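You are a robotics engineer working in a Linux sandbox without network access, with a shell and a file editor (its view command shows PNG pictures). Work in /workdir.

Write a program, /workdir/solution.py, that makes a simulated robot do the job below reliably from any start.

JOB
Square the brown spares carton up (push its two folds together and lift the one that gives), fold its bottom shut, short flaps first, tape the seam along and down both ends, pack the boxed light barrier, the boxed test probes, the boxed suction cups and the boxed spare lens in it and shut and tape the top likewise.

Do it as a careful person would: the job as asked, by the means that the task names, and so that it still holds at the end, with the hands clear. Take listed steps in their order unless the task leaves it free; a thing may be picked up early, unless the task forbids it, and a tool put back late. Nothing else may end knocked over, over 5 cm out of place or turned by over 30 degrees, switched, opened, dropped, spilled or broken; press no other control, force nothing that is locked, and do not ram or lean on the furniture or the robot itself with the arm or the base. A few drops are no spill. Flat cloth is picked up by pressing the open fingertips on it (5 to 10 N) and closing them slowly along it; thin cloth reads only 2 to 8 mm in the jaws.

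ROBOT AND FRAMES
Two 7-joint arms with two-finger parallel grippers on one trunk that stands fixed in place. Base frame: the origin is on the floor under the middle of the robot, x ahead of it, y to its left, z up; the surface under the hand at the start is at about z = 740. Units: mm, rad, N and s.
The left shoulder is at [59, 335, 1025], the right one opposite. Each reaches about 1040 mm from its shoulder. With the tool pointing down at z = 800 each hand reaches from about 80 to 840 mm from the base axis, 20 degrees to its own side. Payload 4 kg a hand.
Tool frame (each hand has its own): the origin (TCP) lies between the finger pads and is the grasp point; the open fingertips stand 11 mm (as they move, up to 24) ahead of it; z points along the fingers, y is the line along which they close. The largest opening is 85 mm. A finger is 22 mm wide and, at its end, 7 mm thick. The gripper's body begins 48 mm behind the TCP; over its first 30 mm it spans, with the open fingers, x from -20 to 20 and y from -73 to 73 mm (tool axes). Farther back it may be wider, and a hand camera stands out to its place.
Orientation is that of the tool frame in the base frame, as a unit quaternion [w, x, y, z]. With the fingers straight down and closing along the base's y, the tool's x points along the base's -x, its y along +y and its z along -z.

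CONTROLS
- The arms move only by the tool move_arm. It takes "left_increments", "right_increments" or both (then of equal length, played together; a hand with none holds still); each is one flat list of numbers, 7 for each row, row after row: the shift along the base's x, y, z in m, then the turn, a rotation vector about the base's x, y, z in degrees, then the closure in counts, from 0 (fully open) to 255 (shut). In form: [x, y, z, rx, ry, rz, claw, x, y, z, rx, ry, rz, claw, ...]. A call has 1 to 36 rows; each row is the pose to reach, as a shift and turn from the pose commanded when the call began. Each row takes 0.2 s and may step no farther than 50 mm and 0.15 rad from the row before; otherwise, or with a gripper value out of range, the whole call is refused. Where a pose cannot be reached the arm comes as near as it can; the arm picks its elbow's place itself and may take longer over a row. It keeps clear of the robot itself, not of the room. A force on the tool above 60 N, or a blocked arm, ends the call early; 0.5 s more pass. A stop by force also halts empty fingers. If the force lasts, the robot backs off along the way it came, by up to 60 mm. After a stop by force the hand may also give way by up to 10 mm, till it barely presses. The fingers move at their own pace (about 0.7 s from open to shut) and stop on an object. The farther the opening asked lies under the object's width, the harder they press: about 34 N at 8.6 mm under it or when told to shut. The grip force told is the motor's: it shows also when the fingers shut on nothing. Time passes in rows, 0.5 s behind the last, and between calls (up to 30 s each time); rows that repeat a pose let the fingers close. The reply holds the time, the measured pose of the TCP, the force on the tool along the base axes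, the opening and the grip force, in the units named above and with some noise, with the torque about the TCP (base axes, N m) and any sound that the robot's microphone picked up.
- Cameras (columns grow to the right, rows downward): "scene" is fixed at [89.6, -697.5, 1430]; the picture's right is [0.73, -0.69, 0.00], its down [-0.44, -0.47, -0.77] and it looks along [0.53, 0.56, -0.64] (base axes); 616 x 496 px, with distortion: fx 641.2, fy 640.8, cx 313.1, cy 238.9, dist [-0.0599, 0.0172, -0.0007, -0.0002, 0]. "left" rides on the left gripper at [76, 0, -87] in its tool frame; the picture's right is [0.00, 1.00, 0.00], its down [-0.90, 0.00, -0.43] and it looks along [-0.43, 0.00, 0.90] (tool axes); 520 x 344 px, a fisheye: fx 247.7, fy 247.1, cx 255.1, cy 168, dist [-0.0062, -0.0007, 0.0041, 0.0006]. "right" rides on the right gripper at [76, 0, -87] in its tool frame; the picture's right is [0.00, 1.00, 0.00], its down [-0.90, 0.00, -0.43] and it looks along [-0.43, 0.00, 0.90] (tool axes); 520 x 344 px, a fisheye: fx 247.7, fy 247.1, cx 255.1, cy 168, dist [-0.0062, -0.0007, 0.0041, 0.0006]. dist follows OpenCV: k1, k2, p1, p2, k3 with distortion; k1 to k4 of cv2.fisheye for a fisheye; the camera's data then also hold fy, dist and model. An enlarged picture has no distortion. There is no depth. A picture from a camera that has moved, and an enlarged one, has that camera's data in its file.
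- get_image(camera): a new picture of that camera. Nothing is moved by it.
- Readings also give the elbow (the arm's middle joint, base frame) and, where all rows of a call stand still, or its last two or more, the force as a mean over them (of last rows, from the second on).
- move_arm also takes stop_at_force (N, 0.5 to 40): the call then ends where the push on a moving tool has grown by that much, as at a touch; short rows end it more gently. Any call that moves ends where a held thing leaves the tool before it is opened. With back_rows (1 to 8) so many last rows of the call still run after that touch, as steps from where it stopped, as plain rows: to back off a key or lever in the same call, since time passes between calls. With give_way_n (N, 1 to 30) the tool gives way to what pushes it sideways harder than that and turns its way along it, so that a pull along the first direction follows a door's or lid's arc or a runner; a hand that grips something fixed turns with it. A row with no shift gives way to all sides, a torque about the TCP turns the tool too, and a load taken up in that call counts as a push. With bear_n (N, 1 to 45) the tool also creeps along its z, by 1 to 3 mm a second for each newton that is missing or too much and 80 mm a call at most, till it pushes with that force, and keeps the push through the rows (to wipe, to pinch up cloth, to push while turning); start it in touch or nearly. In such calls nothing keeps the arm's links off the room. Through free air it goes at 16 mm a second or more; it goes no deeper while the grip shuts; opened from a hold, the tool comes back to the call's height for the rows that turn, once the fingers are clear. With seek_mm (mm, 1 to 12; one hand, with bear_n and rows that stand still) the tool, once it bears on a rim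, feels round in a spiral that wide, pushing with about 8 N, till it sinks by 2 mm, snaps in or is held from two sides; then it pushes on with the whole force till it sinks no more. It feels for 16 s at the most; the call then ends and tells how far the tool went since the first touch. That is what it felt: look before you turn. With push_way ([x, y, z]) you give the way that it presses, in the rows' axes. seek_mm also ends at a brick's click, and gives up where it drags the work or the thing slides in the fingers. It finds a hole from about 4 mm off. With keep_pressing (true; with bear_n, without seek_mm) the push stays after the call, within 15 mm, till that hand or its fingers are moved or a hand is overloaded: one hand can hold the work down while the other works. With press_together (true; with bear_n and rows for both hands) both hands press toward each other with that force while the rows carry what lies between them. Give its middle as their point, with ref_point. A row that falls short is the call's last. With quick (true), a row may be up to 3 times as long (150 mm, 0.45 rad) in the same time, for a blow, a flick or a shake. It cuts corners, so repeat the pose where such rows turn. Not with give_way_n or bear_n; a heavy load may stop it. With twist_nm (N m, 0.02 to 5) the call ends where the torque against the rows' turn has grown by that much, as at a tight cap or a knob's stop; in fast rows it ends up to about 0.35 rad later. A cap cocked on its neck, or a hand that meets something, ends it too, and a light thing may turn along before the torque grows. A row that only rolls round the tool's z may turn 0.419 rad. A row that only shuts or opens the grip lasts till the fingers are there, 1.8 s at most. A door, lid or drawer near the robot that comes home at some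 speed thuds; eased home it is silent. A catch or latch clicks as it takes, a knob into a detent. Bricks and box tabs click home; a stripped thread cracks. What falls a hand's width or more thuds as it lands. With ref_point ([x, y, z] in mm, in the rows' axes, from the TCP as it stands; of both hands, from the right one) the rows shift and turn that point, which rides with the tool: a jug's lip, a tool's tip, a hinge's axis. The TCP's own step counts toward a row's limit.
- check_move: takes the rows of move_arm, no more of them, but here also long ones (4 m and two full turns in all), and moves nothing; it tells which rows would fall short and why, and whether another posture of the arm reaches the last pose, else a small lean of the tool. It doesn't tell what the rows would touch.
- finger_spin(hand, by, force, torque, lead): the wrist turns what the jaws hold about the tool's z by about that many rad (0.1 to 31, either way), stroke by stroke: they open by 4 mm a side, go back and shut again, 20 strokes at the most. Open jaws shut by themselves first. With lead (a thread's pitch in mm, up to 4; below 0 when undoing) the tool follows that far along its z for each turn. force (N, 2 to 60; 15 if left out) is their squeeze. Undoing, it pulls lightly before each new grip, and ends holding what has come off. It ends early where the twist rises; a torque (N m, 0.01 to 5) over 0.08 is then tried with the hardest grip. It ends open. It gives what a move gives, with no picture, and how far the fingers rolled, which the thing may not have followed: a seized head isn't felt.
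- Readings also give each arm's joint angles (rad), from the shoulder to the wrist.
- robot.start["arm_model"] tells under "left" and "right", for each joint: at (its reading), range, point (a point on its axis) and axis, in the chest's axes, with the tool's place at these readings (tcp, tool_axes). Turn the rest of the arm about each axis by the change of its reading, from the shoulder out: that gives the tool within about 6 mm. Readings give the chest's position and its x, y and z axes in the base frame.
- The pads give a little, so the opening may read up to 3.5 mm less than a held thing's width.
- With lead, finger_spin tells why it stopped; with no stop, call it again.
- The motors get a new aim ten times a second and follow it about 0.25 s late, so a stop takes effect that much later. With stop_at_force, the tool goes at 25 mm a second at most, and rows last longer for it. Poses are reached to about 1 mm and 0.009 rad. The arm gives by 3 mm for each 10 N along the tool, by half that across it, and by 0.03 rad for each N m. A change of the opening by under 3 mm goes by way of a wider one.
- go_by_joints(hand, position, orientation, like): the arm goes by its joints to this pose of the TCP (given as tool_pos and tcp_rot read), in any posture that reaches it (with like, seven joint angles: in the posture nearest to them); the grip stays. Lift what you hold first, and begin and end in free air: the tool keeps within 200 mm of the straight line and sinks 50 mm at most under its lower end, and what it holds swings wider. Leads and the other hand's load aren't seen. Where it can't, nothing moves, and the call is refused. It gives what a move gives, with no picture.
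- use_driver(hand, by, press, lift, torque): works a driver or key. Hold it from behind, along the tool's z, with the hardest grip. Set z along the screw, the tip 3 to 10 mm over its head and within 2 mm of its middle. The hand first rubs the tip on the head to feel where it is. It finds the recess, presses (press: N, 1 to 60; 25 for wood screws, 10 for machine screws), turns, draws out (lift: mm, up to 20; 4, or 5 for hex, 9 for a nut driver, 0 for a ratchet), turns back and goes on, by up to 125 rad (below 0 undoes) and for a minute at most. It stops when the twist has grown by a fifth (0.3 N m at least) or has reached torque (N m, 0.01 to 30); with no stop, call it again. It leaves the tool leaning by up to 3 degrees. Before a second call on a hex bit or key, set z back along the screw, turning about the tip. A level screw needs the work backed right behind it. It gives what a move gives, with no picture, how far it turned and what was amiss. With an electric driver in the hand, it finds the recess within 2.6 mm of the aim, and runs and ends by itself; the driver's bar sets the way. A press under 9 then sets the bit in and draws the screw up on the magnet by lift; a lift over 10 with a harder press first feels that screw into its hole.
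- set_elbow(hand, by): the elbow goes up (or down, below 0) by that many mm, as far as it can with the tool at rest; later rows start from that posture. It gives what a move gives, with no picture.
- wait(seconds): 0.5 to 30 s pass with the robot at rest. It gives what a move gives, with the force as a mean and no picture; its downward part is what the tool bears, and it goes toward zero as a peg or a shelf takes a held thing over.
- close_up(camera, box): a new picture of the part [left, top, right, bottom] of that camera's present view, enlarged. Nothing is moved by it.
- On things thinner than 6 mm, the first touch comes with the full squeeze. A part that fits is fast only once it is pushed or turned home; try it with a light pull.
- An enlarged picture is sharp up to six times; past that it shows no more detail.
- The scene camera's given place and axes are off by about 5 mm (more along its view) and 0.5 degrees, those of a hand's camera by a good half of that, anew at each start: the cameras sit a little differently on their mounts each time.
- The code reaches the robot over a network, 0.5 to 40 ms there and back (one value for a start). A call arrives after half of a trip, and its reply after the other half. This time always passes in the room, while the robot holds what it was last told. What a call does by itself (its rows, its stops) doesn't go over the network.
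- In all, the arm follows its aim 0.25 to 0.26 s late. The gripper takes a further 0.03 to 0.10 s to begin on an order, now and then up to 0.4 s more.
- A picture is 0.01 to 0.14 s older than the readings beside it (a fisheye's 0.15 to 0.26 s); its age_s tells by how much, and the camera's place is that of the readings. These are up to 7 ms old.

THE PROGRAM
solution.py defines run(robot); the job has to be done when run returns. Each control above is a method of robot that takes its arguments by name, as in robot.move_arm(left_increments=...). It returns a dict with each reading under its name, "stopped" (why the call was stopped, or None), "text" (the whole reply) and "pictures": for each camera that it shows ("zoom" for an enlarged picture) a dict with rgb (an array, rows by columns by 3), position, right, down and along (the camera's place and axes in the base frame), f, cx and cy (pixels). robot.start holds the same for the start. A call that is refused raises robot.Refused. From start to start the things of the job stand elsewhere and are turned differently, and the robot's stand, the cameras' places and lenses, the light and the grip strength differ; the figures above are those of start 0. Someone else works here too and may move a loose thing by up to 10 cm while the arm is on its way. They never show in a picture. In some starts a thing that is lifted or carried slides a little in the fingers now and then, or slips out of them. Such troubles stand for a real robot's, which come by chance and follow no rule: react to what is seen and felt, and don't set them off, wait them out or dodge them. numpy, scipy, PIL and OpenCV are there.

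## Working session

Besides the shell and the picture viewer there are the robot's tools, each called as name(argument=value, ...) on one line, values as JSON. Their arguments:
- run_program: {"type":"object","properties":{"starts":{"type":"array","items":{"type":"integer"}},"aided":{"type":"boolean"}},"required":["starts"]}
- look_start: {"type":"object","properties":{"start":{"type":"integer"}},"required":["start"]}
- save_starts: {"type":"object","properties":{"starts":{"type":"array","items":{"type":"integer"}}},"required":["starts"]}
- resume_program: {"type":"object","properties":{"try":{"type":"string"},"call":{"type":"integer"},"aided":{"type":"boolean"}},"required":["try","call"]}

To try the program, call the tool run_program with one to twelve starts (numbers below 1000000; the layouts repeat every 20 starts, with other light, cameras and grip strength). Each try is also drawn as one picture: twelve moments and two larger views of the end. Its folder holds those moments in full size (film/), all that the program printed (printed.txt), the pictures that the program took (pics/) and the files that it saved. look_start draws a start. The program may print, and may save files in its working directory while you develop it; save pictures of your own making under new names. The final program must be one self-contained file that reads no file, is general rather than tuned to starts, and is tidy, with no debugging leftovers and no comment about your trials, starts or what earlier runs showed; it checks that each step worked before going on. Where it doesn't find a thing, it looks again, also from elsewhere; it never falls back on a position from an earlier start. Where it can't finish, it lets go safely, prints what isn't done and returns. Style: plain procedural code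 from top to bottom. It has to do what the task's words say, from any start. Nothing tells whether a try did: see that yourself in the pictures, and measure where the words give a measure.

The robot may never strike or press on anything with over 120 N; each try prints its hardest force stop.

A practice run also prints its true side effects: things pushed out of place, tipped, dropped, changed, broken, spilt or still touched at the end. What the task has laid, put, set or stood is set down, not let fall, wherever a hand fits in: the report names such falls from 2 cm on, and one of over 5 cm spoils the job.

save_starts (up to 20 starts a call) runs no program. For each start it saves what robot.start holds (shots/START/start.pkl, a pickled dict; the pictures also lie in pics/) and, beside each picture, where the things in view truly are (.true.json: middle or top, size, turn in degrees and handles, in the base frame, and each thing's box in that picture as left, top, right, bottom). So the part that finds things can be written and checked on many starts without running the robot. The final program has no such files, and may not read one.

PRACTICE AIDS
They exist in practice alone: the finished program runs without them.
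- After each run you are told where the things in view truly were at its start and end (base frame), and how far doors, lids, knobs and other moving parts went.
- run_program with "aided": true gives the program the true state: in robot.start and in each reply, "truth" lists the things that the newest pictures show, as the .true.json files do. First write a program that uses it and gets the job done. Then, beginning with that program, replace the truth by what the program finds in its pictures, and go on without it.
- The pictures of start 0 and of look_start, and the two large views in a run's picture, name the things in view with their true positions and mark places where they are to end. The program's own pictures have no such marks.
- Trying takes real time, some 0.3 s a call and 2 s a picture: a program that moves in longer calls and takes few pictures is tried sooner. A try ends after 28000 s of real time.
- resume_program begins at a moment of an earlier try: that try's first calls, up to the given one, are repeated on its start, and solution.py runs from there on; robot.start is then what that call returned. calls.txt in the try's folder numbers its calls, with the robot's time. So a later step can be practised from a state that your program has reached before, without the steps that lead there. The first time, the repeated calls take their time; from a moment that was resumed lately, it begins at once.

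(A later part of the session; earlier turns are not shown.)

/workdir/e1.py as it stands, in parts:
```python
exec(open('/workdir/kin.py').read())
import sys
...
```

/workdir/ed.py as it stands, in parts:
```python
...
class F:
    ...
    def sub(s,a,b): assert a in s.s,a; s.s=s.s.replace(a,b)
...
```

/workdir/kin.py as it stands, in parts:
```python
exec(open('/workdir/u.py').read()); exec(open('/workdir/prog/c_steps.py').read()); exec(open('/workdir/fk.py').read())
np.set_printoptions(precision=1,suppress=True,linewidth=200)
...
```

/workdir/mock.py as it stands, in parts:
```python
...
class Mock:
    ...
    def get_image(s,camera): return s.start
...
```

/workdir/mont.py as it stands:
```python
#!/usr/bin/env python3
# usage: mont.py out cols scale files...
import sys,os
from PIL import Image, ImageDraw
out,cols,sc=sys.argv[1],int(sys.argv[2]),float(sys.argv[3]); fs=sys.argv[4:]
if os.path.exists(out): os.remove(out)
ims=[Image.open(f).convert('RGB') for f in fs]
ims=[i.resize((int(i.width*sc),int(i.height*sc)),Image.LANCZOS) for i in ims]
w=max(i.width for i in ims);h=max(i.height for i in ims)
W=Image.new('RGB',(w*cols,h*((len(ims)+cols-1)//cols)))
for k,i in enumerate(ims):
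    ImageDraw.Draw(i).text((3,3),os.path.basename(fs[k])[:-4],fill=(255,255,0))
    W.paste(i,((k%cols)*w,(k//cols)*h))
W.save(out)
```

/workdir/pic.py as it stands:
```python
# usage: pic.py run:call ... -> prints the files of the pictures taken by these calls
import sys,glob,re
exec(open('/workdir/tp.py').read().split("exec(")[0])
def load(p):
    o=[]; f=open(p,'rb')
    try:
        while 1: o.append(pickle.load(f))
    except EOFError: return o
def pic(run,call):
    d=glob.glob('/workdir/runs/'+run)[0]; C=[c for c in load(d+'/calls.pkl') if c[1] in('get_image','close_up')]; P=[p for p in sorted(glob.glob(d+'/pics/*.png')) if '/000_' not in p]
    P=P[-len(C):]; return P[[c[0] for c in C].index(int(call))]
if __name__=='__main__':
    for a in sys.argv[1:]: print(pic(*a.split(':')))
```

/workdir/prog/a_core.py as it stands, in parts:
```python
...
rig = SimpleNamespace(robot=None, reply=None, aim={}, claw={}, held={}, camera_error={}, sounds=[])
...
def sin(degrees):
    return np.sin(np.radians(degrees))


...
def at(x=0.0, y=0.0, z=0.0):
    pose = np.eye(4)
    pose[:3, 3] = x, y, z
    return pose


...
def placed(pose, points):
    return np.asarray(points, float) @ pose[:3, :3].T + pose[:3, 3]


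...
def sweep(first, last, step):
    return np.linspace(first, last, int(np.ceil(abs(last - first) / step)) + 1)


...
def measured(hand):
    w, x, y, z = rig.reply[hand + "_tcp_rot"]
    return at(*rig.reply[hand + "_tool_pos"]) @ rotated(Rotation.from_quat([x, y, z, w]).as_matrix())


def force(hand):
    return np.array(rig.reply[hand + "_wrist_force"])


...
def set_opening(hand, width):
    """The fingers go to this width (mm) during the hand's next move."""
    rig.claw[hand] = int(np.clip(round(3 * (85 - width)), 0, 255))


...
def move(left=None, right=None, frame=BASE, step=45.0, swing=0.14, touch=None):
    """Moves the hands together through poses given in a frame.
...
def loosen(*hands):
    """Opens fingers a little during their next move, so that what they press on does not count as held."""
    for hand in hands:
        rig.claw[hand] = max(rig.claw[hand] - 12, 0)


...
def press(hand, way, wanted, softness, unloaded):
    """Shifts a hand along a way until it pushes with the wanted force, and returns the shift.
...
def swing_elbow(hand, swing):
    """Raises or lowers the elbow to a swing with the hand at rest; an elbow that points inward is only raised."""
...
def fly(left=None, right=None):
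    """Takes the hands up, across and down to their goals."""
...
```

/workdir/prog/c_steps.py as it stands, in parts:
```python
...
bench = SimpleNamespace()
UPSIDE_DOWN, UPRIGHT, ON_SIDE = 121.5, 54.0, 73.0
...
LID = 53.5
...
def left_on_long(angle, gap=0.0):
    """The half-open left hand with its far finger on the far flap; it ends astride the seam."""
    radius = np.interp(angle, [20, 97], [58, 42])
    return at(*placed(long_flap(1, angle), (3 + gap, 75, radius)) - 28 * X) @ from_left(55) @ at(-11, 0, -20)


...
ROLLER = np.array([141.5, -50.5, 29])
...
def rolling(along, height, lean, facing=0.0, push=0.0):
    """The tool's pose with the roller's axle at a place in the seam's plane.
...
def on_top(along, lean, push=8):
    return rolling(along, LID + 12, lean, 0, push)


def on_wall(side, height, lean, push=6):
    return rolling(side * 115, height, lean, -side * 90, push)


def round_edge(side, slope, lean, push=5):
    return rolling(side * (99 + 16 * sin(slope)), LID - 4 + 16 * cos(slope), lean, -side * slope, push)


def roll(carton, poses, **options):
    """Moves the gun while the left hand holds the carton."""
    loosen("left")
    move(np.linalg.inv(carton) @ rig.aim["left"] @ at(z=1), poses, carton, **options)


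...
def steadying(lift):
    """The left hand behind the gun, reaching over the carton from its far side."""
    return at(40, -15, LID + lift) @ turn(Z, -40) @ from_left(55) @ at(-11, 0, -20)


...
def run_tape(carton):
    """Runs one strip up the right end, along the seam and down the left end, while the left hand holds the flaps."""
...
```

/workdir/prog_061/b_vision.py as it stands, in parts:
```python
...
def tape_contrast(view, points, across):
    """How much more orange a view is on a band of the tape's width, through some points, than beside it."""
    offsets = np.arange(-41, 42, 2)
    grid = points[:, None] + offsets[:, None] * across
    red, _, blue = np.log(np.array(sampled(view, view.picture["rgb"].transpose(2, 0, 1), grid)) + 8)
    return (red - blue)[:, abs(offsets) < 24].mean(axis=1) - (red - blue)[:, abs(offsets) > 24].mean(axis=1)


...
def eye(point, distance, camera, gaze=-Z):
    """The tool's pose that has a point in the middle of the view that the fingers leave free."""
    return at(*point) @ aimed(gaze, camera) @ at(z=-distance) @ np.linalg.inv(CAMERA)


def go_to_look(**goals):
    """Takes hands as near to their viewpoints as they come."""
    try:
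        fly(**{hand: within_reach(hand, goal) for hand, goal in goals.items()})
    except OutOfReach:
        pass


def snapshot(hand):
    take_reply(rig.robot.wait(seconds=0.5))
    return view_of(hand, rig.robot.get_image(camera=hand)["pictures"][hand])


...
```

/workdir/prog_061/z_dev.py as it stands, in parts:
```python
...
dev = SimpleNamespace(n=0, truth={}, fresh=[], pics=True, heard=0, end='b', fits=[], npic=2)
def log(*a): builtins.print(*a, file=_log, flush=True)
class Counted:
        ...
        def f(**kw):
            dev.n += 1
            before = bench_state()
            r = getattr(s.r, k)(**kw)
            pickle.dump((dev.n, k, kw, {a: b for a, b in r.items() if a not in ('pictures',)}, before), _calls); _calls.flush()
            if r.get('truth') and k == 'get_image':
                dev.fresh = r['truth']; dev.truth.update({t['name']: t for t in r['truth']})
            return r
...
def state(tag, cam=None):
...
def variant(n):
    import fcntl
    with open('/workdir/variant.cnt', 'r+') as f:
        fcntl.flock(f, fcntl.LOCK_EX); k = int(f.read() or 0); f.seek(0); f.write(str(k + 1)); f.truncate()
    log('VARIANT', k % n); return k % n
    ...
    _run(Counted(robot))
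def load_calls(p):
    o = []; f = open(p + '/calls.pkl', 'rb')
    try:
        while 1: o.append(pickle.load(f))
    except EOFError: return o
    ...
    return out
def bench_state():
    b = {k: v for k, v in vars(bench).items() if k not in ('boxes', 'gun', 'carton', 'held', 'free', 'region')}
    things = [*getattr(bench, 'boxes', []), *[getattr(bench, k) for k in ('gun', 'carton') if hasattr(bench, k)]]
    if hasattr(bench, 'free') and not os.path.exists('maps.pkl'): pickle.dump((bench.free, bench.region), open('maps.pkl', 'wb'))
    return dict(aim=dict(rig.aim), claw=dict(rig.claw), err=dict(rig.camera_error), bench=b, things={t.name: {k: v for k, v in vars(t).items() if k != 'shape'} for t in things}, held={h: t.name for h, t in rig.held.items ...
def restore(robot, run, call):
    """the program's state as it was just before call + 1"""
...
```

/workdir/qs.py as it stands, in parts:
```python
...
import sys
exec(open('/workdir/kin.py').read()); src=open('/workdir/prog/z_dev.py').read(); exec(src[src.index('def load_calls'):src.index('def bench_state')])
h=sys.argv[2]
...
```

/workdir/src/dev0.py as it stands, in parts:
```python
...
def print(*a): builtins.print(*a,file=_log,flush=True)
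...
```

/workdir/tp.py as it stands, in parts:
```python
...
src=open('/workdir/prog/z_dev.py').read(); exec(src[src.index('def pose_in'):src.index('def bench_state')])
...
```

```bash
cd /workdir; R=61 S=100 ./sum.sh | sed -n '/STEP tape the bottom/,$p' | grep -E "^(start|corner|middle|alone|edge|torn|gun|trouble|STEP| TROUBLE| NOT| tape| felt)" | cut -c1-130 | head -50; python3 - <<'E'
import pickle
exec(open('/workdir/kin.py').read()); src=open('/workdir/prog/z_dev.py').read(); exec(src[src.index('def load_calls'):src.index('def bench_state')])
for n,k,kw,r,*_ in load_calls('/workdir/runs/062_start113'):
    h=[l for l in r['text'].splitlines() if l.startswith('heard')]
    if n>355 and h: print(n,k,h)
E
./mont.py v/b.png 2 1.2 $(python3 pic.py 062_start115:382 062_start115:392 062_start115:422 062_start115:395)
```

```text
STEP tape the bottom
gun up t344 #158 F [-1 1 14] [0 -0 -4] w 56 22 
start t373 #168 F [-2 0 22] [1 -2 -3] w 65 22 
start t386 #177 F [-2 2 23] [1 -4 -3] w 74 22 {'rip': 1}
corner t397 #179 F [-2 3 20 ] [-0 -1 5] w 77 22 {'rip': 3}
middle t402 #182 F [-0 1 22 ] [-0 -1 3 ] w 81 22 {'rip': 2}
 felt [-2 6 1] [-1 0 -4]
edge t434 #191 F [1 -4 23] [-1 4 -4] w 62 22 {'rip': 3}
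torn t451 #200 F [0 -2 24 ] [0 -0 -4] w 78 22 {'snap': 1}
gun down t489 #211 F [0 -0 -0] [-0 0 0] w 80 53 
 tape right [45 49 47 45 45 43 42 40 39 43 44 9 0 -1 0 -1]
 tape left [51 49 48 47 48 46 45 44 43 47 45 8 0 0 0 0]
 tape top [85 67 64 65 66 67 67 68 68 68 67]
STEP turn the carton over
STEP pack the boxes
STEP fold the top shut
STEP tape the top
gun up t843 #380 F [-1 2 15] [-0 -0 -4] w 56 22 
start t870 #389 F [-1 -3 22 ] [0 -3 -4] w 65 22 
start t881 #396 F [-1 -0 21] [0 -3 -3] w 73 22 {'rip': 1, 'snap': 1}
corner t893 #398 F [-1 -0 21] [0 -1 2] w 77 22 {'rip': 2}
 TROUBLE stopped in row 5 (right hand): the arm was blocked (arm near the robot's body); 
trouble t898 #402 F [-1 0 4] [0 -0 -2] w 71 22 {'rip': 1}
gun down t928 #411 F [0 0 1] [0 -0 0] w 80 52 {'snap': 1}
gun up t964 #432 F [0 0 1] [0 0 -3] w 80 22 
start t993 #443 F [-0 -0 16] [-0 -1 -4] w 85 22 
start t1005 #452 F [-0 1 19] [-0 -3 -5] w 85 22 {'rip': 1, 'snap': 1}
corner t1015 #454 F [-3 6 21] [-0 -0 4] w 86 22 {'rip': 3}
middle t1018 #455 F [-2 4 20] [-0 -1 5] w 86 22 {'rip': 2}
 felt [-1 11 0 ] [0 0 -4]
edge t1048 #463 F [0 -6 21] [-1 3 -3] w 62 22 {'rip': 2}
torn t1067 #474 F [-1 -3 21] [0 -0 -4] w 78 22 {'snap': 1}
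gun down t1104 #485 F [-0 -0 -0] [0 -1 0] w 80 53 
 tape right [31 36 34 33 30 29 28 27 28 27 27 28 28 29 31 34]
 tape left [50 45 44 43 44 44 44 44 43 44 44 44 42 40 38 37]
 tape top [60 60 61 62 63 65 66 67 68 69 69]
359 move_arm ['heard: rip']
360 move_arm ['heard: snap, rip']
361 move_arm ['heard: rip, rip']
363 move_arm ['heard: rip']
365 move_arm ['heard: rip, rip']
369 move_arm ['heard: rip, rip']
387 move_arm ['heard: snap']
444 move_arm ['heard: rip']
448 move_arm ['heard: snap']
453 move_arm ['heard: rip']
456 move_arm ['heard: snap']
462 move_arm ['heard: rip']
465 move_arm ['heard: snap']
471 move_arm ['heard: rip']
477 move_arm ['heard: snap']
515 move_arm ['heard: rip']
519 move_arm ['heard: snap']
522 move_arm ['heard: rip']
527 move_arm ['heard: snap']
533 move_arm ['heard: rip']
536 move_arm ['heard: snap']
542 move_arm ['heard: rip']
549 move_arm ['heard: snap']
587 move_arm ['heard: rip']
590 move_arm ['heard: snap']
594 move_arm ['heard: rip']
597 move_arm ['heard: snap']
602 move_arm ['heard: rip']
605 move_arm ['heard: snap']
610 move_arm ['heard: rip']
616 move_arm ['heard: snap']
```

View /workdir/v/b.png

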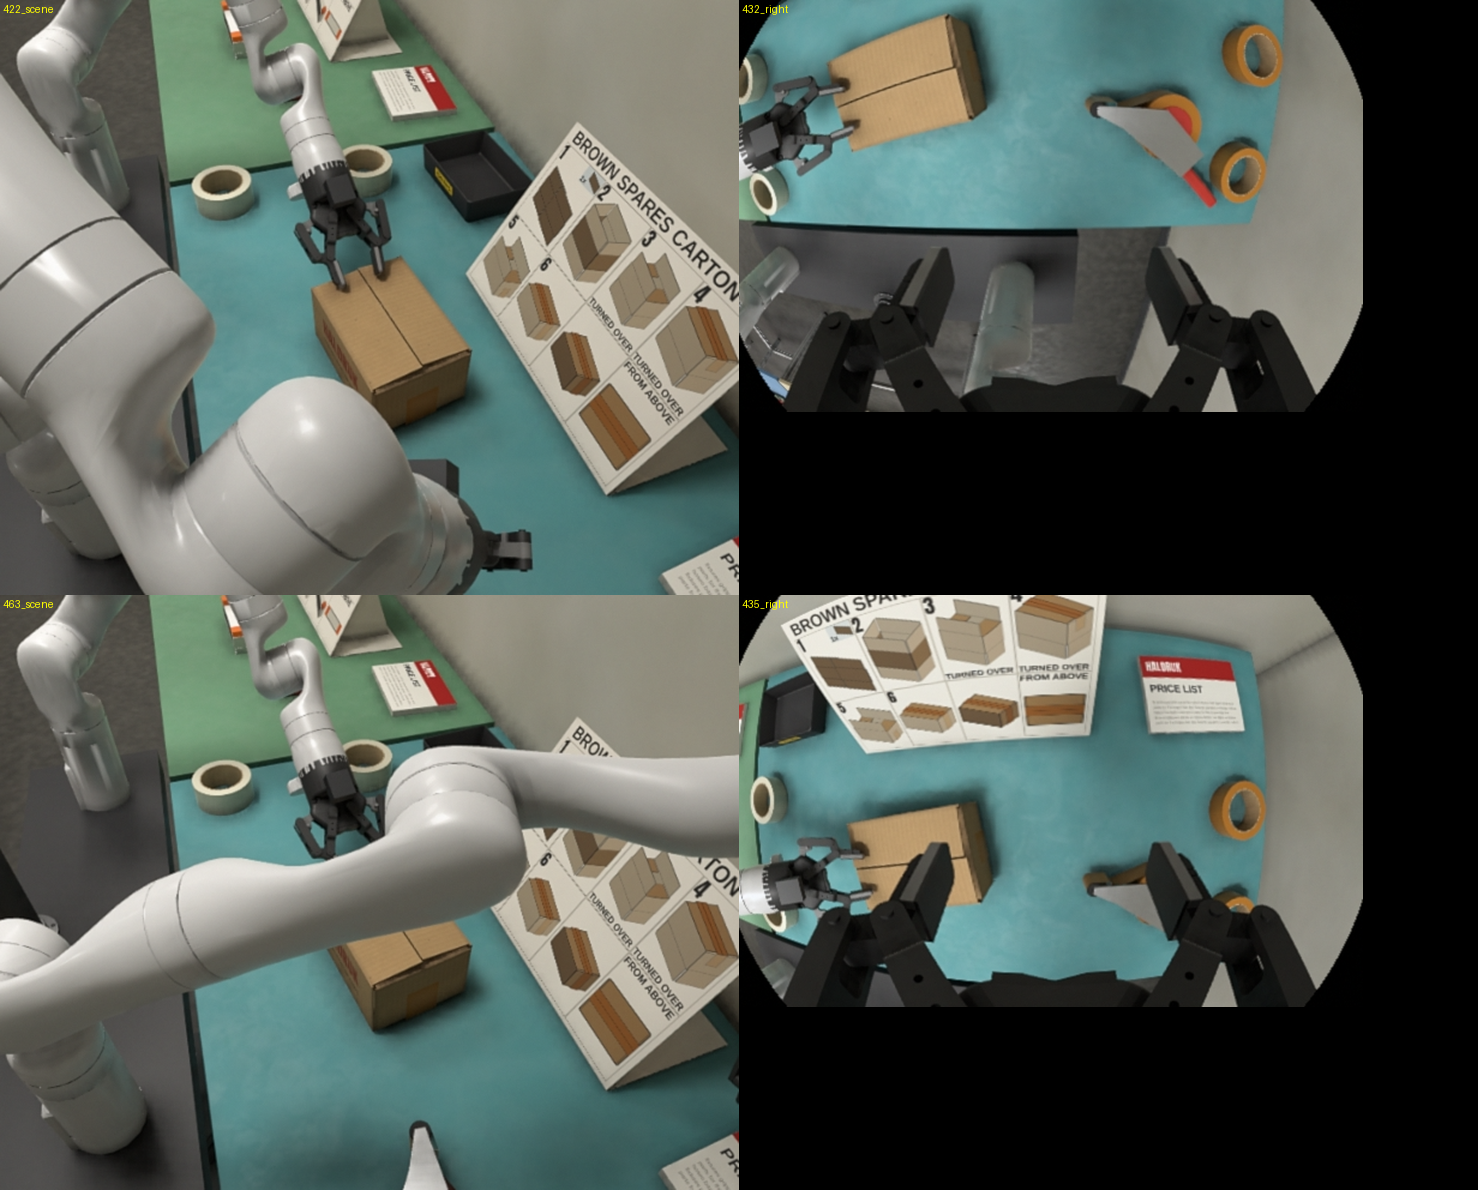

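```bash
cd /workdir; for d in runs/05[4-9]_* runs/06*; do grep -E "^edge|gun truly" $d/log.txt 2>/dev/null | awk '/gun truly/{g=$(NF-3)} /^edge/{print g, $0}' | sed -E 's/ +/ /g; s/edge t[0-9]+ #[0-9]+ F \[[^]]*\]//; s/w [0-9]+ 22//; s/.rip.: //' | tr '\n' '|' | sed "s|^|${d:5} |"; echo; done | grep '\[' | cut -c1-140
```

```text
054_start42  edge t308 #171 [392, -222, 861] -74.0 90 bb=90 fb=90 lw=88 rb=90 F [-0.7 3.7 23.1] [ 0. 2.8 -5.1]  {2}|
056_start17   [-1.3 4.2 -3.8]  {2}|
056_start19   [-0.2 1.2 -4.1]  {1}|
056_start41   [-1.4 1.9 -3.8]  {2}|
059_start17 2.5  [-0.9 2.7 -3.8]  {2}|2.6  [-1.2 3.5 -3.2]  {1}|
059_start19 -0.3  [ 0. 0.6 -4. ]  {1}|-0.1  [ 0.1 0.4 -4.8]  {1}|
059_start41 0.3  [-0.3 1.1 -3.4]  {1}|0.1  [-0.2 3. -4.4]  {1}|
059_start48 2.9  [-0.9 2.8 -3.9]  {2}|4.0  [-1.5 3.2 -3.5]  {2}|
059_start54 4.1  [-1.1 3. -4. ]  {1}|4.2  [ 0.3 1.7 -3.6]  {1}|
059_start9 3.9  [-0.5 2.4 -4.6]  {1}|
061_start100 4.1  [-1.1 4.3 -4.3]  {3}|3.0  [-1. 3.3 -3.8]  {2}|
061_start102 0.0  [-1.4 2.3 -4.3]  {2}|1.1  [-0.7 3.2 -4. ]  {1}|
061_start103 0.9  [-0.8 3.6 -4.6]  {1}|1.8  [-0.5 0.4 -4. ]  {1}|
061_start104 4.1  [-0.7 4.1 -4.3]  {2}|4.1  [ 0.2 1.6 -4.4]  {1}|
061_start105 1.0  [-0.3 3.6 -4. ]  {2}|2.5  [-4.1 13.7 19. ]  {1}|
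061_start106 1.2  [-0.3 1.8 -3.2]  {1}|1.3  [-0.6 5.4 -3.8]  |
061_start107 4.2  [-1.3 5.6 -2.9]  {3}|4.0  [-1.1 1.8 -4. ]  {1}|
061_start111 0.9  [ 0. 3.2 -4. ]  {2}|0.4  [ 0.4 3.2 -4.3]  |
061_start112 4.7  [-5. 13. 18.6]  {1}|0.2  [-0.3 2.9 -3.5]  {2}|
062_start108 0.2  [-0.7 3.1 -3.8]  {2}|-0.1  [ 0.2 2.5 -4. ]  {1}|
062_start113 4.0  [-1.5 3.7 -3.4]  {2}|5.4  [-2.8 14.8 18. ]  |
062_start115 -0.0  [-0.2 3.3 -4.1]  {1}|
062_start116 0.5  [-5.6 14.1 19.3]  {1}|-0.3  [-0.1 3.4 -3.6]  {2}|
062_start118 -0.2  [-1.8 3.2 -3.9]  {1}|-0.1  [-0.9 3.1 -4.6]  {1}|
062_start127 0.2  [-0.5 3.9 -4.3]  {2}|0.1  [-1. 3.8 -3.1]  {2}|
```

```bash
cd /workdir; cat > prog/x1.py <<'E'

def roller_now(carton):
    G = measured('right') @ np.linalg.inv(bench.gun.grasp)
    return placed(np.linalg.inv(carton) @ G, ROLLER)
def run(robot):
    restore(robot, '062_start113', 370)
    carton = bench.carton.pose @ at(z=UPRIGHT); weight = np.array([-0.1, 0, -4.9])
    state('begin')
    path = [round_edge(1, slope, -30 - slope / 4) for slope in sweep(0, 90, 10)] + [on_wall(1, 35, -53)]
    for p in [on_top(90, -30)] + path:
        move(right=[p] * 2, frame=carton, step=5)
        snd = rig.sounds[dev.heard:]; dev.heard = len(rig.sounds)
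        log('aim', placed(p @ np.linalg.inv(bench.gun.grasp), ROLLER), 'is', roller_now(carton), 'F', carton[:3, :3].T @ (force('right') - weight), snd)
    rig.robot.get_image(camera='scene'); rig.robot.get_image(camera='left'); rig.robot.get_image(camera='right')
E
./mk.sh a_core.py b_vision.py c_steps.py z_dev.py x1.py; sed -n 368,372p runs/062_start113/calls.txt
```

```text
368 864.4 s set_elbow
369 868.1 s move_arm
370 871.3 s move_arm
371 873.6 s set_elbow
372 875.7 s set_elbow
```

resume_program(try="062_start113", call=370, aided=true)

```text
start 113: the program ran to its end; ended at 888 s after 15 calls; force stops 0; side effects: sp carton front top is still touched; sp gun is still touched; sp gun does not stay where it was left; picture: runs/063_start113/film.png
truly, at the start (base frame, mm): brown spares carton middle [437.0, -36.0, 742.0], turned -99.0 degrees; boxed light barrier middle [398.0, 217.0, 756.0], turned -121.0 degrees; brown spares carton inside top [393.0, -29.0, 813.0], turned -99.0 degrees; boxed test probes middle [505.0, 209.0, 753.0], turned 63.0 degrees; boxed suction cups middle [536.0, 292.0, 757.0], turned -175.0 degrees; boxed spare lens middle [603.0, 203.0, 760.0], turned -148.0 degrees; cream tape roll middle [650.0, 400.0, 764.0], turned -90.0 degrees; brown spares carton left wall middle [442.0, -7.0, 748.0], turned to 2.0 degrees (shut 90.0, open 0.0); cream tape roll middle [380.0, 410.0, 764.0], turned -90.0 degrees; brown spares carton left top flap middle [523.0, -19.0, 748.0], turned to 0.0 degrees (shut 90.0, open 0.0); brown spares carton front top flap middle [522.0, -50.0, 742.0], turned to 0.0 degrees (shut 90.0, open 0.0); brown spares carton back wall middle [416.0, -175.0, 751.0], turned to 178.0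 degrees (shut 90.0, open 0.0); brown spares carton back top flap middle [501.0, -188.0, 751.0], turned to 0.0 degrees (shut 90.0, open 0.0); brown spares carton left bottom flap middle [360.0, 6.0, 748.0], turned to 0.0 degrees (shut 90.0, open 0.0); brown spares carton front bottom flap middle [352.0, -23.0, 742.0], turned to 0.0 degrees (shut 90.0, open 0.0); brown spares carton right wall middle [411.0, -204.0, 744.0], turned to 2.0 degrees (shut 90.0, open 0.0)
truly, at the end (base frame, mm): brown spares carton middle [530.0, -132.0, 792.0], turned -82.0 degrees; brown spares carton front top flap middle [495.0, -138.0, 843.0], turned to 90.3 degrees (shut 90.0, open 0.0); brown spares carton right top flap middle [469.0, -210.0, 839.0], turned to 90.0 degrees (shut 90.0, open 0.0); red tape gun middle [425.0, 50.0, 971.0], turned -85.0 degrees; brown spares carton back top flap middle [424.0, -152.0, 843.0], turned to 90.2 degrees (shut 90.0, open 0.0); brown spares carton left top flap middle [451.0, -79.0, 839.0], turned to 90.0 degrees (shut 90.0, open 0.0); brown spares carton right wall middle [474.0, -246.0, 792.0], turned to 88.4 degrees (shut 90.0, open 0.0); brown spares carton back wall middle [389.0, -157.0, 792.0], turned to 91.6 degrees (shut 90.0, open 0.0); brown spares carton left wall middle [445.0, -44.0, 792.0], turned to 88.5 degrees (shut 90.0, open 0.0); leaflet middle [803.0, -29.0, 873.0], turned -86.0 degrees; cream tape roll middle [380.0, 410.0, 764.0], turned -90.0 degrees; cream tape roll middle [650.0, 400.0, 764.0], turned -90.0 degrees
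truly, parts that move: brown spares carton left wall turns from 90 (shut) to 0 (open) degrees: 2 at the start, 2 to 97.4 on the way, 88.5 at the end; brown spares carton left top flap turns from 90 (shut) to 0 (open) degrees: 0 at the start, 0 to 91.1 on the way, 90 at the end; brown spares carton front top flap turns from 90 (shut) to 0 (open) degrees: 0 at the start, -4.8 to 90.3 on the way, 90.3 at the end; brown spares carton back wall turns from 90 (shut) to 0 (open) degrees: 178 at the start, 82.6 to 178 on the way, 91.6 at the end; brown spares carton back top flap turns from 90 (shut) to 0 (open) degrees: 0 at the start, -0.1 to 90.3 on the way, 90.2 at the end; brown spares carton left bottom flap turns from 90 (shut) to 0 (open) degrees: 0 at the start, 0 to 93.6 on the way, 89.7 at the end; brown spares carton front bottom flap turns from 90 (shut) to 0 (open) degrees: 0 at the start, 0 to 90.3 on the way, 90 at the end; brown spares carton right wall turns from 90 (shut) to 0 (open) degrees: 2 at the start, 2 to 97.4 on the way, 88.4 at the end
```

```bash
cd /workdir; ls runs | tail -3; cat runs/063_start113/log.txt | sed -E 's/ +/ /g'
```

```text
062_start118
062_start127
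063_start113
begin t871 #370 F [ 0.8 -7. 21.8] [-1. -0.4 2.6] w 57 22 
aim [ 0. 93.1 60.1] is [-1.4 91.4 63.1] F [0.3 0.2 8.6] []
aim [ 0. 100.9 62.1] is [ -1.6 102.6 63. ] F [ 0.3 -0.2 3.8] []
aim [ 0. 102.8 62.1] is [ -1. 104.8 63. ] F [-0.2 0.2 2.7] []
aim [ 0. 104.7 61.8] is [ -1. 107.6 62. ] F [-0.7 0.5 4.2] []
aim [ 0. 106.3 61.1] is [ 0.9 111.5 58.8] F [-0.8 2. 1.5] []
aim [ 0. 107.8 60. ] is [ -0.5 110.2 59.9] F [0.5 1.4 2.1] []
aim [ 0. 109.1 58.7] is [ -0.1 111.5 58. ] F [0.2 2.1 1.7] []
aim [ 0. 110.1 57.2] is [ -0.3 112.2 57.1] F [-0.7 1.1 2.5] ['rip']
aim [ 0. 110.8 55.5] is [ -0.2 112.4 56.9] F [0.3 3.3 5.8] []
aim [ 0. 111.1 53.6] is [ 0.4 112.5 56.7] F [0.1 5.1 8.8] []
aim [ 0. 111.1 51.7] is [ 0.6 113.5 56.1] F [-0.1 4.8 9.3] []
aim [ 0. 110.3 37.6] is [ 1.2 116.4 52.6] F [-0.5 14. 20.4] []
```

```bash
cd /workdir; echo 0 > variant.cnt; cat > prog/x1.py <<'E'

def roller_now(carton):
    G = measured('right') @ np.linalg.inv(bench.gun.grasp)
    return placed(np.linalg.inv(carton) @ G, ROLLER)
def run(robot):
    restore(robot, '062_start113', 370)
    out = (8, 18, 13)[variant(3)]
    carton = C0 = bench.carton.pose @ at(z=UPRIGHT); weight = np.array([-0.1, 0, -4.9])
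    path = [at(y=out * sin(slope)) @ round_edge(1, slope, -30 - slope / 4) for slope in sweep(0, 90, 10)] + [at(y=out) @ on_wall(1, 38, -53)]
    for p in path:
        move(right=[p] * 2, frame=carton, step=5)
        snd = rig.sounds[dev.heard:]; dev.heard = len(rig.sounds)
        log('is', roller_now(carton), 'F', carton[:3, :3].T @ (force('right') - weight), snd)
    carton = carton @ at(y=out)
    for height in (12, -4, -10):
        carton = press("right", -carton[:3, 1], 6, 0.9, weight) @ carton
        state('pressed'); log('is', roller_now(C0))
        roll(carton, [on_wall(1, height, -53)] * 2, step=5)
        state('last wall')  #dev
    roll(carton, [rolling(150, -5, -50), rolling(175, 50, -25), rolling(175, 140, -20)], step=[9, 20, 20])
    state('torn')
    loosen("left")
    move([steadying(25), at(110, 245) @ steadying(200)], frame=carton, step=[8, 45])
    for pose in (rolling(0, 135, 10), rolling(-190, 130, 40)):
        swing_elbow("right", 42)
        move(right=pose, frame=carton)
    set_opening('left', 85)
    go_to_look(left=C0 @ eye((0, 103, 30), 240, Y, (0, -1, -1)))
    log('   tape', (tape_contrast(snapshot('left'), placed(C0, [(0, 103, LID - depth) for depth in range(5, 90, 5)]), C0[:3, 0]) * 100).round().astype(int))
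E
./mk.sh a_core.py b_vision.py c_steps.py z_dev.py x1.py
```

```text
(no output)
```

resume_program(try="062_start113", call=370, aided=true)

```text
start 113: the program ran to its end; ended at 925 s after 29 calls; force stops 0; side effects: sp gun is still touched; picture: runs/064_start113/film.png
truly, at the start (base frame, mm): brown spares carton middle [437.0, -36.0, 742.0], turned -99.0 degrees; boxed light barrier middle [398.0, 217.0, 756.0], turned -121.0 degrees; brown spares carton inside top [393.0, -29.0, 813.0], turned -99.0 degrees; boxed test probes middle [505.0, 209.0, 753.0], turned 63.0 degrees; boxed suction cups middle [536.0, 292.0, 757.0], turned -175.0 degrees; boxed spare lens middle [603.0, 203.0, 760.0], turned -148.0 degrees; cream tape roll middle [650.0, 400.0, 764.0], turned -90.0 degrees; brown spares carton left wall middle [442.0, -7.0, 748.0], turned to 2.0 degrees (shut 90.0, open 0.0); cream tape roll middle [380.0, 410.0, 764.0], turned -90.0 degrees; brown spares carton left top flap middle [523.0, -19.0, 748.0], turned to 0.0 degrees (shut 90.0, open 0.0); brown spares carton front top flap middle [522.0, -50.0, 742.0], turned to 0.0 degrees (shut 90.0, open 0.0); brown spares carton back wall middle [416.0, -175.0, 751.0], turned to 178.0 degrees (shut 90.0, open 0.0); brown spares carton back top flap middle [501.0, -188.0, 751.0], turned to 0.0 degrees (shut 90.0, open 0.0); brown spares carton left bottom flap middle [360.0, 6.0, 748.0], turned to 0.0 degrees (shut 90.0, open 0.0); brown spares carton front bottom flap middle [352.0, -23.0, 742.0], turned to 0.0 degrees (shut 90.0, open 0.0); brown spares carton right wall middle [411.0, -204.0, 744.0], turned to 2.0 degrees (shut 90.0, open 0.0)
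truly, at the end (base frame, mm): brown spares carton middle [533.0, -146.0, 792.0], turned -81.0 degrees; red tape gun middle [506.0, -472.0, 999.0], turned 104.0 degrees; brown spares carton left top flap middle [453.0, -93.0, 839.0], turned to 90.0 degrees (shut 90.0, open 0.0); brown spares carton left wall middle [447.0, -58.0, 792.0], turned to 88.4 degrees (shut 90.0, open 0.0); brown spares carton front top flap middle [498.0, -151.0, 843.0], turned to 90.3 degrees (shut 90.0, open 0.0); brown spares carton back top flap middle [427.0, -166.0, 843.0], turned to 90.0 degrees (shut 90.0, open 0.0); brown spares carton back wall middle [392.0, -171.0, 792.0], turned to 91.6 degrees (shut 90.0, open 0.0); brown spares carton right top flap middle [472.0, -224.0, 839.0], turned to 90.0 degrees (shut 90.0, open 0.0); brown spares carton right wall middle [478.0, -259.0, 792.0], turned to 88.4 degrees (shut 90.0, open 0.0); brown tape roll middle [410.0, -610.0, 764.0], turned -90.0 degrees; brown tape roll middle [630.0, -610.0, 764.0], turned -90.0 degrees; leaflet middle [803.0, -29.0, 873.0], turned -86.0 degrees; cream tape roll middle [380.0, 410.0, 764.0], turned -90.0 degrees
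truly, parts that move: brown spares carton left wall turns from 90 (shut) to 0 (open) degrees: 2 at the start, 2 to 88.5 on the way, 88.4 at the end; brown spares carton left top flap turns from 90 (shut) to 0 (open) degrees: 0 at the start, 0 to 90 on the way, 90 at the end; brown spares carton front top flap turns from 90 (shut) to 0 (open) degrees: 0 at the start, 0 to 90.3 on the way, 90.3 at the end; brown spares carton back wall turns from 90 (shut) to 0 (open) degrees: 178 at the start, 91.5 to 178 on the way, 91.6 at the end; brown spares carton back top flap turns from 90 (shut) to 0 (open) degrees: 0 at the start, 0 to 90.3 on the way, 90 at the end; brown spares carton left bottom flap turns from 90 (shut) to 0 (open) degrees: 0 at the start, 0 to 0 on the way, 0 at the end; brown spares carton front bottom flap turns from 90 (shut) to 0 (open) degrees: 0 at the start, 0 to 0 on the way, 0 at the end; brown spares carton right wall turns from 90 (shut) to 0 (open) degrees: 2 at the start, 2 to 88.5 on the way, 88.4 at the end
```

resume_program(try="062_start113", call=370, aided=true)

```text
start 113: the program ran to its end; ended at 932 s after 35 calls; force stops 0; side effects: sp gun is still touched; picture: runs/065_start113/film.png
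truly, at the start (base frame, mm): brown spares carton middle [437.0, -36.0, 742.0], turned -99.0 degrees; boxed light barrier middle [398.0, 217.0, 756.0], turned -121.0 degrees; brown spares carton inside top [393.0, -29.0, 813.0], turned -99.0 degrees; boxed test probes middle [505.0, 209.0, 753.0], turned 63.0 degrees; boxed suction cups middle [536.0, 292.0, 757.0], turned -175.0 degrees; boxed spare lens middle [603.0, 203.0, 760.0], turned -148.0 degrees; cream tape roll middle [650.0, 400.0, 764.0], turned -90.0 degrees; brown spares carton left wall middle [442.0, -7.0, 748.0], turned to 2.0 degrees (shut 90.0, open 0.0); cream tape roll middle [380.0, 410.0, 764.0], turned -90.0 degrees; brown spares carton left top flap middle [523.0, -19.0, 748.0], turned to 0.0 degrees (shut 90.0, open 0.0); brown spares carton front top flap middle [522.0, -50.0, 742.0], turned to 0.0 degrees (shut 90.0, open 0.0); brown spares carton back wall middle [416.0, -175.0, 751.0], turned to 178.0 degrees (shut 90.0, open 0.0); brown spares carton back top flap middle [501.0, -188.0, 751.0], turned to 0.0 degrees (shut 90.0, open 0.0); brown spares carton left bottom flap middle [360.0, 6.0, 748.0], turned to 0.0 degrees (shut 90.0, open 0.0); brown spares carton front bottom flap middle [352.0, -23.0, 742.0], turned to 0.0 degrees (shut 90.0, open 0.0); brown spares carton right wall middle [411.0, -204.0, 744.0], turned to 2.0 degrees (shut 90.0, open 0.0)
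truly, at the end (base frame, mm): brown spares carton middle [533.0, -146.0, 792.0], turned -81.0 degrees; red tape gun middle [506.0, -471.0, 1001.0], turned 104.0 degrees; brown spares carton left top flap middle [453.0, -94.0, 839.0], turned to 90.0 degrees (shut 90.0, open 0.0); brown spares carton left wall middle [446.0, -59.0, 792.0], turned to 88.4 degrees (shut 90.0, open 0.0); brown spares carton front top flap middle [498.0, -152.0, 843.0], turned to 90.3 degrees (shut 90.0, open 0.0); brown spares carton back top flap middle [427.0, -167.0, 843.0], turned to 90.0 degrees (shut 90.0, open 0.0); brown spares carton back wall middle [392.0, -173.0, 792.0], turned to 91.6 degrees (shut 90.0, open 0.0); brown spares carton right top flap middle [473.0, -225.0, 839.0], turned to 90.0 degrees (shut 90.0, open 0.0); brown spares carton right wall middle [479.0, -260.0, 792.0], turned to 88.4 degrees (shut 90.0, open 0.0); brown tape roll middle [410.0, -610.0, 764.0], turned -90.0 degrees; brown tape roll middle [630.0, -610.0, 764.0], turned -90.0 degrees; leaflet middle [803.0, -29.0, 873.0], turned -86.0 degrees; cream tape roll middle [380.0, 410.0, 764.0], turned -90.0 degrees
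truly, parts that move: brown spares carton left wall turns from 90 (shut) to 0 (open) degrees: 2 at the start, 2 to 88.5 on the way, 88.4 at the end; brown spares carton left top flap turns from 90 (shut) to 0 (open) degrees: 0 at the start, 0 to 90 on the way, 90 at the end; brown spares carton front top flap turns from 90 (shut) to 0 (open) degrees: 0 at the start, 0 to 90.3 on the way, 90.3 at the end; brown spares carton back wall turns from 90 (shut) to 0 (open) degrees: 178 at the start, 91.5 to 178 on the way, 91.6 at the end; brown spares carton back top flap turns from 90 (shut) to 0 (open) degrees: 0 at the start, 0 to 90.3 on the way, 90 at the end; brown spares carton left bottom flap turns from 90 (shut) to 0 (open) degrees: 0 at the start, 0 to 0 on the way, 0 at the end; brown spares carton front bottom flap turns from 90 (shut) to 0 (open) degrees: 0 at the start, 0 to 0 on the way, 0 at the end; brown spares carton right wall turns from 90 (shut) to 0 (open) degrees: 2 at the start, 2 to 88.5 on the way, 88.4 at the end
```

```bash
cd /workdir; for d in $(ls -d runs/* | tail -2); do grep -vE "^   q" $d/log.txt | sed -E 's/ +/ /g; s/F \[[^]]*\] \[/[/' | cut -c1-110; done
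```

```text
VARIANT 0
is [ -1. 101. 63.2] []
is [ -1.7 104.5 62.9] []
is [ -0.5 108.9 61.9] []
is [ -0.3 111.2 61.4] []
is [ 0.1 114. 59.9] []
is [ -1.2 116. 58.7] []
is [ 0.5 118.2 56.8] []
is [ -0.7 118.6 54.8] []
is [ 0.4 119.1 52.9] []
is [ 1.5 119.3 52.1] []
is [ 0.4 119.7 39.4] []
 press right 6.0 [-0.1 0. -3.9]
 press right 3.1 [-0.8 2.8 -4.4]
 press right 1.3 [-0.5 4.7 -4.6]
pressed t889 #383 [-0.5 4.7 -4.6] w 58 22 {'rip': 1}
is [ -0.1 116.8 39.4]
last wall t892 #384 [-0.9 3. -3.6] w 61 22 
 press right 2.9 [-0.9 3. -3.6]
 press right 1.1 [-1.1 4.8 -4.4]
pressed t893 #385 [-1.1 4.8 -4.4] w 61 22 {'rip': 1}
is [ 0.1 113.8 12.5]
last wall t896 #386 [ 0.1 2. -4.5] w 66 22 
 press right 4.1 [ 0.1 2. -4.5]
 press right 2.0 [-0.8 3.9 -4.4]
 press right 0.9 [-0.6 5.1 -4.6]
pressed t898 #388 [-0.6 5.1 -4.6] w 66 22 {'snap': 1, 'rip': 1}
is [ 0.5 110.4 -3.7]
last wall t901 #389 [-1. 2.2 -3.9] w 70 22 
torn t906 #390 [-0.9 0.4 -4.8] w 74 22 {'snap': 1}
 tape [48 47 46 45 46 47 47 47 46 45 44 43 41 39 38 38 56]
VARIANT 1
is [ -1. 101. 63.2] []
is [ -0.4 107.9 62.1] []
is [ 0.3 111.7 61.7] []
is [ -0.1 115.4 62. ] []
is [ 1. 120.2 59.6] []
is [ 0.7 123.5 59.1] []
is [ 0.6 126.7 57.6] []
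is [ -0.1 128.4 54.2] []
is [ 0. 128. 53.8] []
is [ 0.5 129. 52. ] []
is [ -0.5 129.1 40.4] []
 press right 5.8 [ 0.1 0.2 -4.5]
 press right 6.6 [ 0.7 -0.5 -3. ]
 press right 6.7 [-0.6 -0.8 -4.3]
 press right 5.2 [-0.4 0.8 -4.2]
 press right 1.7 [-1.4 4.2 -3.5]
 press right 1.3 [-0.6 4.7 -3.5]
pressed t893 #386 [-0.6 4.7 -3.5] w 58 22 {'rip': 1}
is [ -0.8 116.5 38.7]
last wall t895 #387 [-0.8 0.2 -4.1] w 61 22 
 press right 5.7 [-0.8 0.2 -4.1]
 press right 2.2 [-0.1 3.8 -4. ]
 press right 2.0 [-1.9 3.8 -4.1]
 press right 0.4 [-0.5 5.6 -4.5]
pressed t899 #390 [-0.5 5.6 -4.5] w 61 23 {'rip': 1}
is [ -1.1 110.8 12.1]
last wall t902 #391 [-1. 2.4 -3.2] w 66 23 
 press right 3.5 [-1. 2.4 -3.2]
 press right 0.6 [-0.9 5.3 -4. ]
pressed t903 #392 [-0.9 5.3 -4. ] w 66 23 {'snap': 1, 'rip': 1}
is [ -0.6 106.2 -3.6]
last wall t906 #393 [-1. 3.3 -3.6] w 70 23 
torn t910 #394 [ 0.4 0.2 -4.7] w 74 22 {'snap': 1}
 tape [47 45 45 45 46 46 46 46 46 45 43 42 41 39 37 38 72]
```

```bash
cd /workdir; cat > p1.py <<'E'
from ed import F
with F('prog/c_steps.py') as f:
    f.sub('''    path = [round_edge(1, slope, -30 - slope / 4) for slope in sweep(0, 90, 10)]
    roll(carton, path + [on_wall(1, 35, -53)] * 3, step=5)
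    state('edge')  #dev
    for height in (12, -4, -10):
''','''    path = [at(y=8 * sin(slope) ** 2) @ round_edge(1, slope, -30 - slope / 4, 8 - slope / 30) for slope in sweep(0, 90, 10)]
    carton, path = carton @ at(y=8), [at(y=-8) @ pose for pose in path]
    roll(carton, path + [on_wall(1, 40, -53)] * 3, step=5)
    state('edge')  #dev
    for height in (26, 10, -4, -10):
''')
E
python3 p1.py; cat > prog/x1.py <<'E'
_tr = tape_runs
def tape_runs():
    log('   sounds', rig.sounds); _tr(); return True
def run(robot):
    restore(robot, '062_start113', 370)
    carton = C0 = bench.carton.pose @ at(z=UPRIGHT)
    move(right=[rolling(80, 140, -20)], frame=carton, step=20)
    state('torn')
    loosen("left")
    move([steadying(25), at(110, 245) @ steadying(200)], frame=carton, step=[8, 45])
    for pose in (rolling(0, 135, 10), rolling(-190, 130, 40)):
        swing_elbow("right", 42)
        move(right=pose, frame=carton)
    swing_elbow("right", 15)
    rig.robot.get_image(camera='scene')
    set_opening("left", 55)
    fly(carton @ at(z=40) @ left_on_long(97))
    move(at(z=-7) @ left_on_long(97), frame=carton, step=8)
    run_tape(carton)
    set_opening('left', 85)
    go_to_look(left=C0 @ eye((0, 103, 30), 240, Y, (0, -1, -1)))
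    log('   tape', (tape_contrast(snapshot('left'), placed(C0, [(0, 103, LID - depth) for depth in range(5, 90, 5)]), C0[:3, 0]) * 100).round().astype(int))
E
./mk.sh a_core.py b_vision.py c_steps.py z_dev.py x1.py
```

```text
(no output)
```

resume_program(try="062_start113", call=370, aided=true)

```text
start 113: the program ran to its end; ended at 1004 s after 54 calls; force stops 0; side effects: sp gun is still touched; picture: runs/066_start113/film.png
truly, at the start (base frame, mm): brown spares carton middle [437.0, -36.0, 742.0], turned -99.0 degrees; boxed light barrier middle [398.0, 217.0, 756.0], turned -121.0 degrees; brown spares carton inside top [393.0, -29.0, 813.0], turned -99.0 degrees; boxed test probes middle [505.0, 209.0, 753.0], turned 63.0 degrees; boxed suction cups middle [536.0, 292.0, 757.0], turned -175.0 degrees; boxed spare lens middle [603.0, 203.0, 760.0], turned -148.0 degrees; cream tape roll middle [650.0, 400.0, 764.0], turned -90.0 degrees; brown spares carton left wall middle [442.0, -7.0, 748.0], turned to 2.0 degrees (shut 90.0, open 0.0); cream tape roll middle [380.0, 410.0, 764.0], turned -90.0 degrees; brown spares carton left top flap middle [523.0, -19.0, 748.0], turned to 0.0 degrees (shut 90.0, open 0.0); brown spares carton front top flap middle [522.0, -50.0, 742.0], turned to 0.0 degrees (shut 90.0, open 0.0); brown spares carton back wall middle [416.0, -175.0, 751.0], turned to 178.0 degrees (shut 90.0, open 0.0); brown spares carton back top flap middle [501.0, -188.0, 751.0], turned to 0.0 degrees (shut 90.0, open 0.0); brown spares carton left bottom flap middle [360.0, 6.0, 748.0], turned to 0.0 degrees (shut 90.0, open 0.0); brown spares carton front bottom flap middle [352.0, -23.0, 742.0], turned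 to 0.0 degrees (shut 90.0, open 0.0); brown spares carton right wall middle [411.0, -204.0, 744.0], turned to 2.0 degrees (shut 90.0, open 0.0)
truly, at the end (base frame, mm): brown spares carton middle [531.0, -130.0, 792.0], turned -83.0 degrees; red tape gun middle [505.0, -460.0, 999.0], turned 103.0 degrees; brown spares carton left top flap middle [452.0, -76.0, 839.0], turned to 90.0 degrees (shut 90.0, open 0.0); brown spares carton left wall middle [447.0, -40.0, 792.0], turned to 88.4 degrees (shut 90.0, open 0.0); brown spares carton front top flap middle [496.0, -135.0, 843.0], turned to 90.3 degrees (shut 90.0, open 0.0); brown spares carton back top flap middle [425.0, -148.0, 843.0], turned to 90.1 degrees (shut 90.0, open 0.0); brown spares carton back wall middle [389.0, -152.0, 792.0], turned to 91.6 degrees (shut 90.0, open 0.0); brown spares carton right top flap middle [468.0, -207.0, 839.0], turned to 90.0 degrees (shut 90.0, open 0.0); brown spares carton right wall middle [473.0, -242.0, 792.0], turned to 88.4 degrees (shut 90.0, open 0.0); brown tape roll middle [410.0, -610.0, 764.0], turned -90.0 degrees; brown tape roll middle [630.0, -610.0, 764.0], turned -90.0 degrees; leaflet middle [803.0, -29.0, 873.0], turned -86.0 degrees; cream tape roll middle [380.0, 410.0, 764.0], turned -90.0 degrees
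truly, parts that move: brown spares carton left wall turns from 90 (shut) to 0 (open) degrees: 2 at the start, 2 to 88.5 on the way, 88.4 at the end; brown spares carton left top flap turns from 90 (shut) to 0 (open) degrees: 0 at the start, 0 to 90 on the way, 90 at the end; brown spares carton front top flap turns from 90 (shut) to 0 (open) degrees: 0 at the start, 0 to 90.3 on the way, 90.3 at the end; brown spares carton back wall turns from 90 (shut) to 0 (open) degrees: 178 at the start, 91.5 to 178 on the way, 91.6 at the end; brown spares carton back top flap turns from 90 (shut) to 0 (open) degrees: 0 at the start, 0 to 90.3 on the way, 90.1 at the end; brown spares carton left bottom flap turns from 90 (shut) to 0 (open) degrees: 0 at the start, 0 to 0 on the way, 0 at the end; brown spares carton front bottom flap turns from 90 (shut) to 0 (open) degrees: 0 at the start, 0 to 0 on the way, 0 at the end; brown spares carton right wall turns from 90 (shut) to 0 (open) degrees: 2 at the start, 2 to 88.5 on the way, 88.4 at the end
```

```bash
cd /workdir; for d in $(ls -d runs/* | tail -1); do grep -vE "^   q" $d/log.txt | sed -E 's/ +/ /g; s/F \[[^]]*\] \[/[/' | cut -c1-110; ./mont.py v/a.png 2 1.0 $(ls $d/pics/*.png | tail -4); done
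```

```text
torn t874 #371 [-0.6 0.5 -3.9] w 58 22 
 gun tipped -1.0 match 0.81
 gun truly [ 1.6 0.8 29.3] by tilt -0.9 by yaw -1.3
 press right 3.6 [ 0.9 -4.6 -3.5]
 press right 2.3 [ 0.8 -5.9 -4.1]
 press right 1.3 [ 1.7 -6.8 -3.8]
 sounds ['snap', 'rip']
start t917 #392 [-1.1 -2.3 -4.5] w 65 22 
 sounds []
corner t932 #395 [ 0. -0.5 3.9] w 74 22 {'snap': 1, 'rip': 1}
 press right -0.4 [ 0. -0.5 3.9]
 sounds ['snap', 'rip']
middle t937 #397 [ 0. -0.5 3.1] w 78 22 {'rip': 2}
 sounds ['rip', 'rip']
 felt [-0.7 4.7 0. ] [ 0.1 -1.3 -4.5]
alone t948 #401 [-0.9 -0.8 3.8] w 79 22 {'rip': 2}
steady t954 #403 [-0.1 -0.2 3.2] w 57 22 
edge t962 #404 [-0.9 1.6 -4.2] w 61 22 
 press right 3.0 [-0.9 1.6 -4.2]
 press right 1.5 [-1.1 3.1 -3.1]
last wall t965 #406 [-0.3 1.4 -3.5] w 65 22 
 press right 3.3 [-0.3 1.4 -3.5]
 press right 1.4 [-0.7 3.2 -4.2]
last wall t970 #408 [-0.8 3.6 -3.3] w 70 22 
 press right 1.0 [-0.8 3.6 -3.3]
last wall t972 #409 [ 0.3 2.3 -3.4] w 73 22 
 press right 2.5 [ 0.3 2.3 -3.4]
 press right 1.3 [-0.7 3.3 -5.3]
last wall t975 #411 [-0.4 2.8 -4.1] w 78 22 
torn t980 #412 [ 0.2 0.4 -3.6] w 82 22 {'snap': 1}
free t983 #414 [531, -130, 792] -83.0 90 bt=90 ft=90 lt=90 lw=88 rt=90 [-1.1 -0.2 -3.8] w 84 22 
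 tape [11 1 0 0 0 0 0 0 0 0 5 43 45 44 42 41 38]
```

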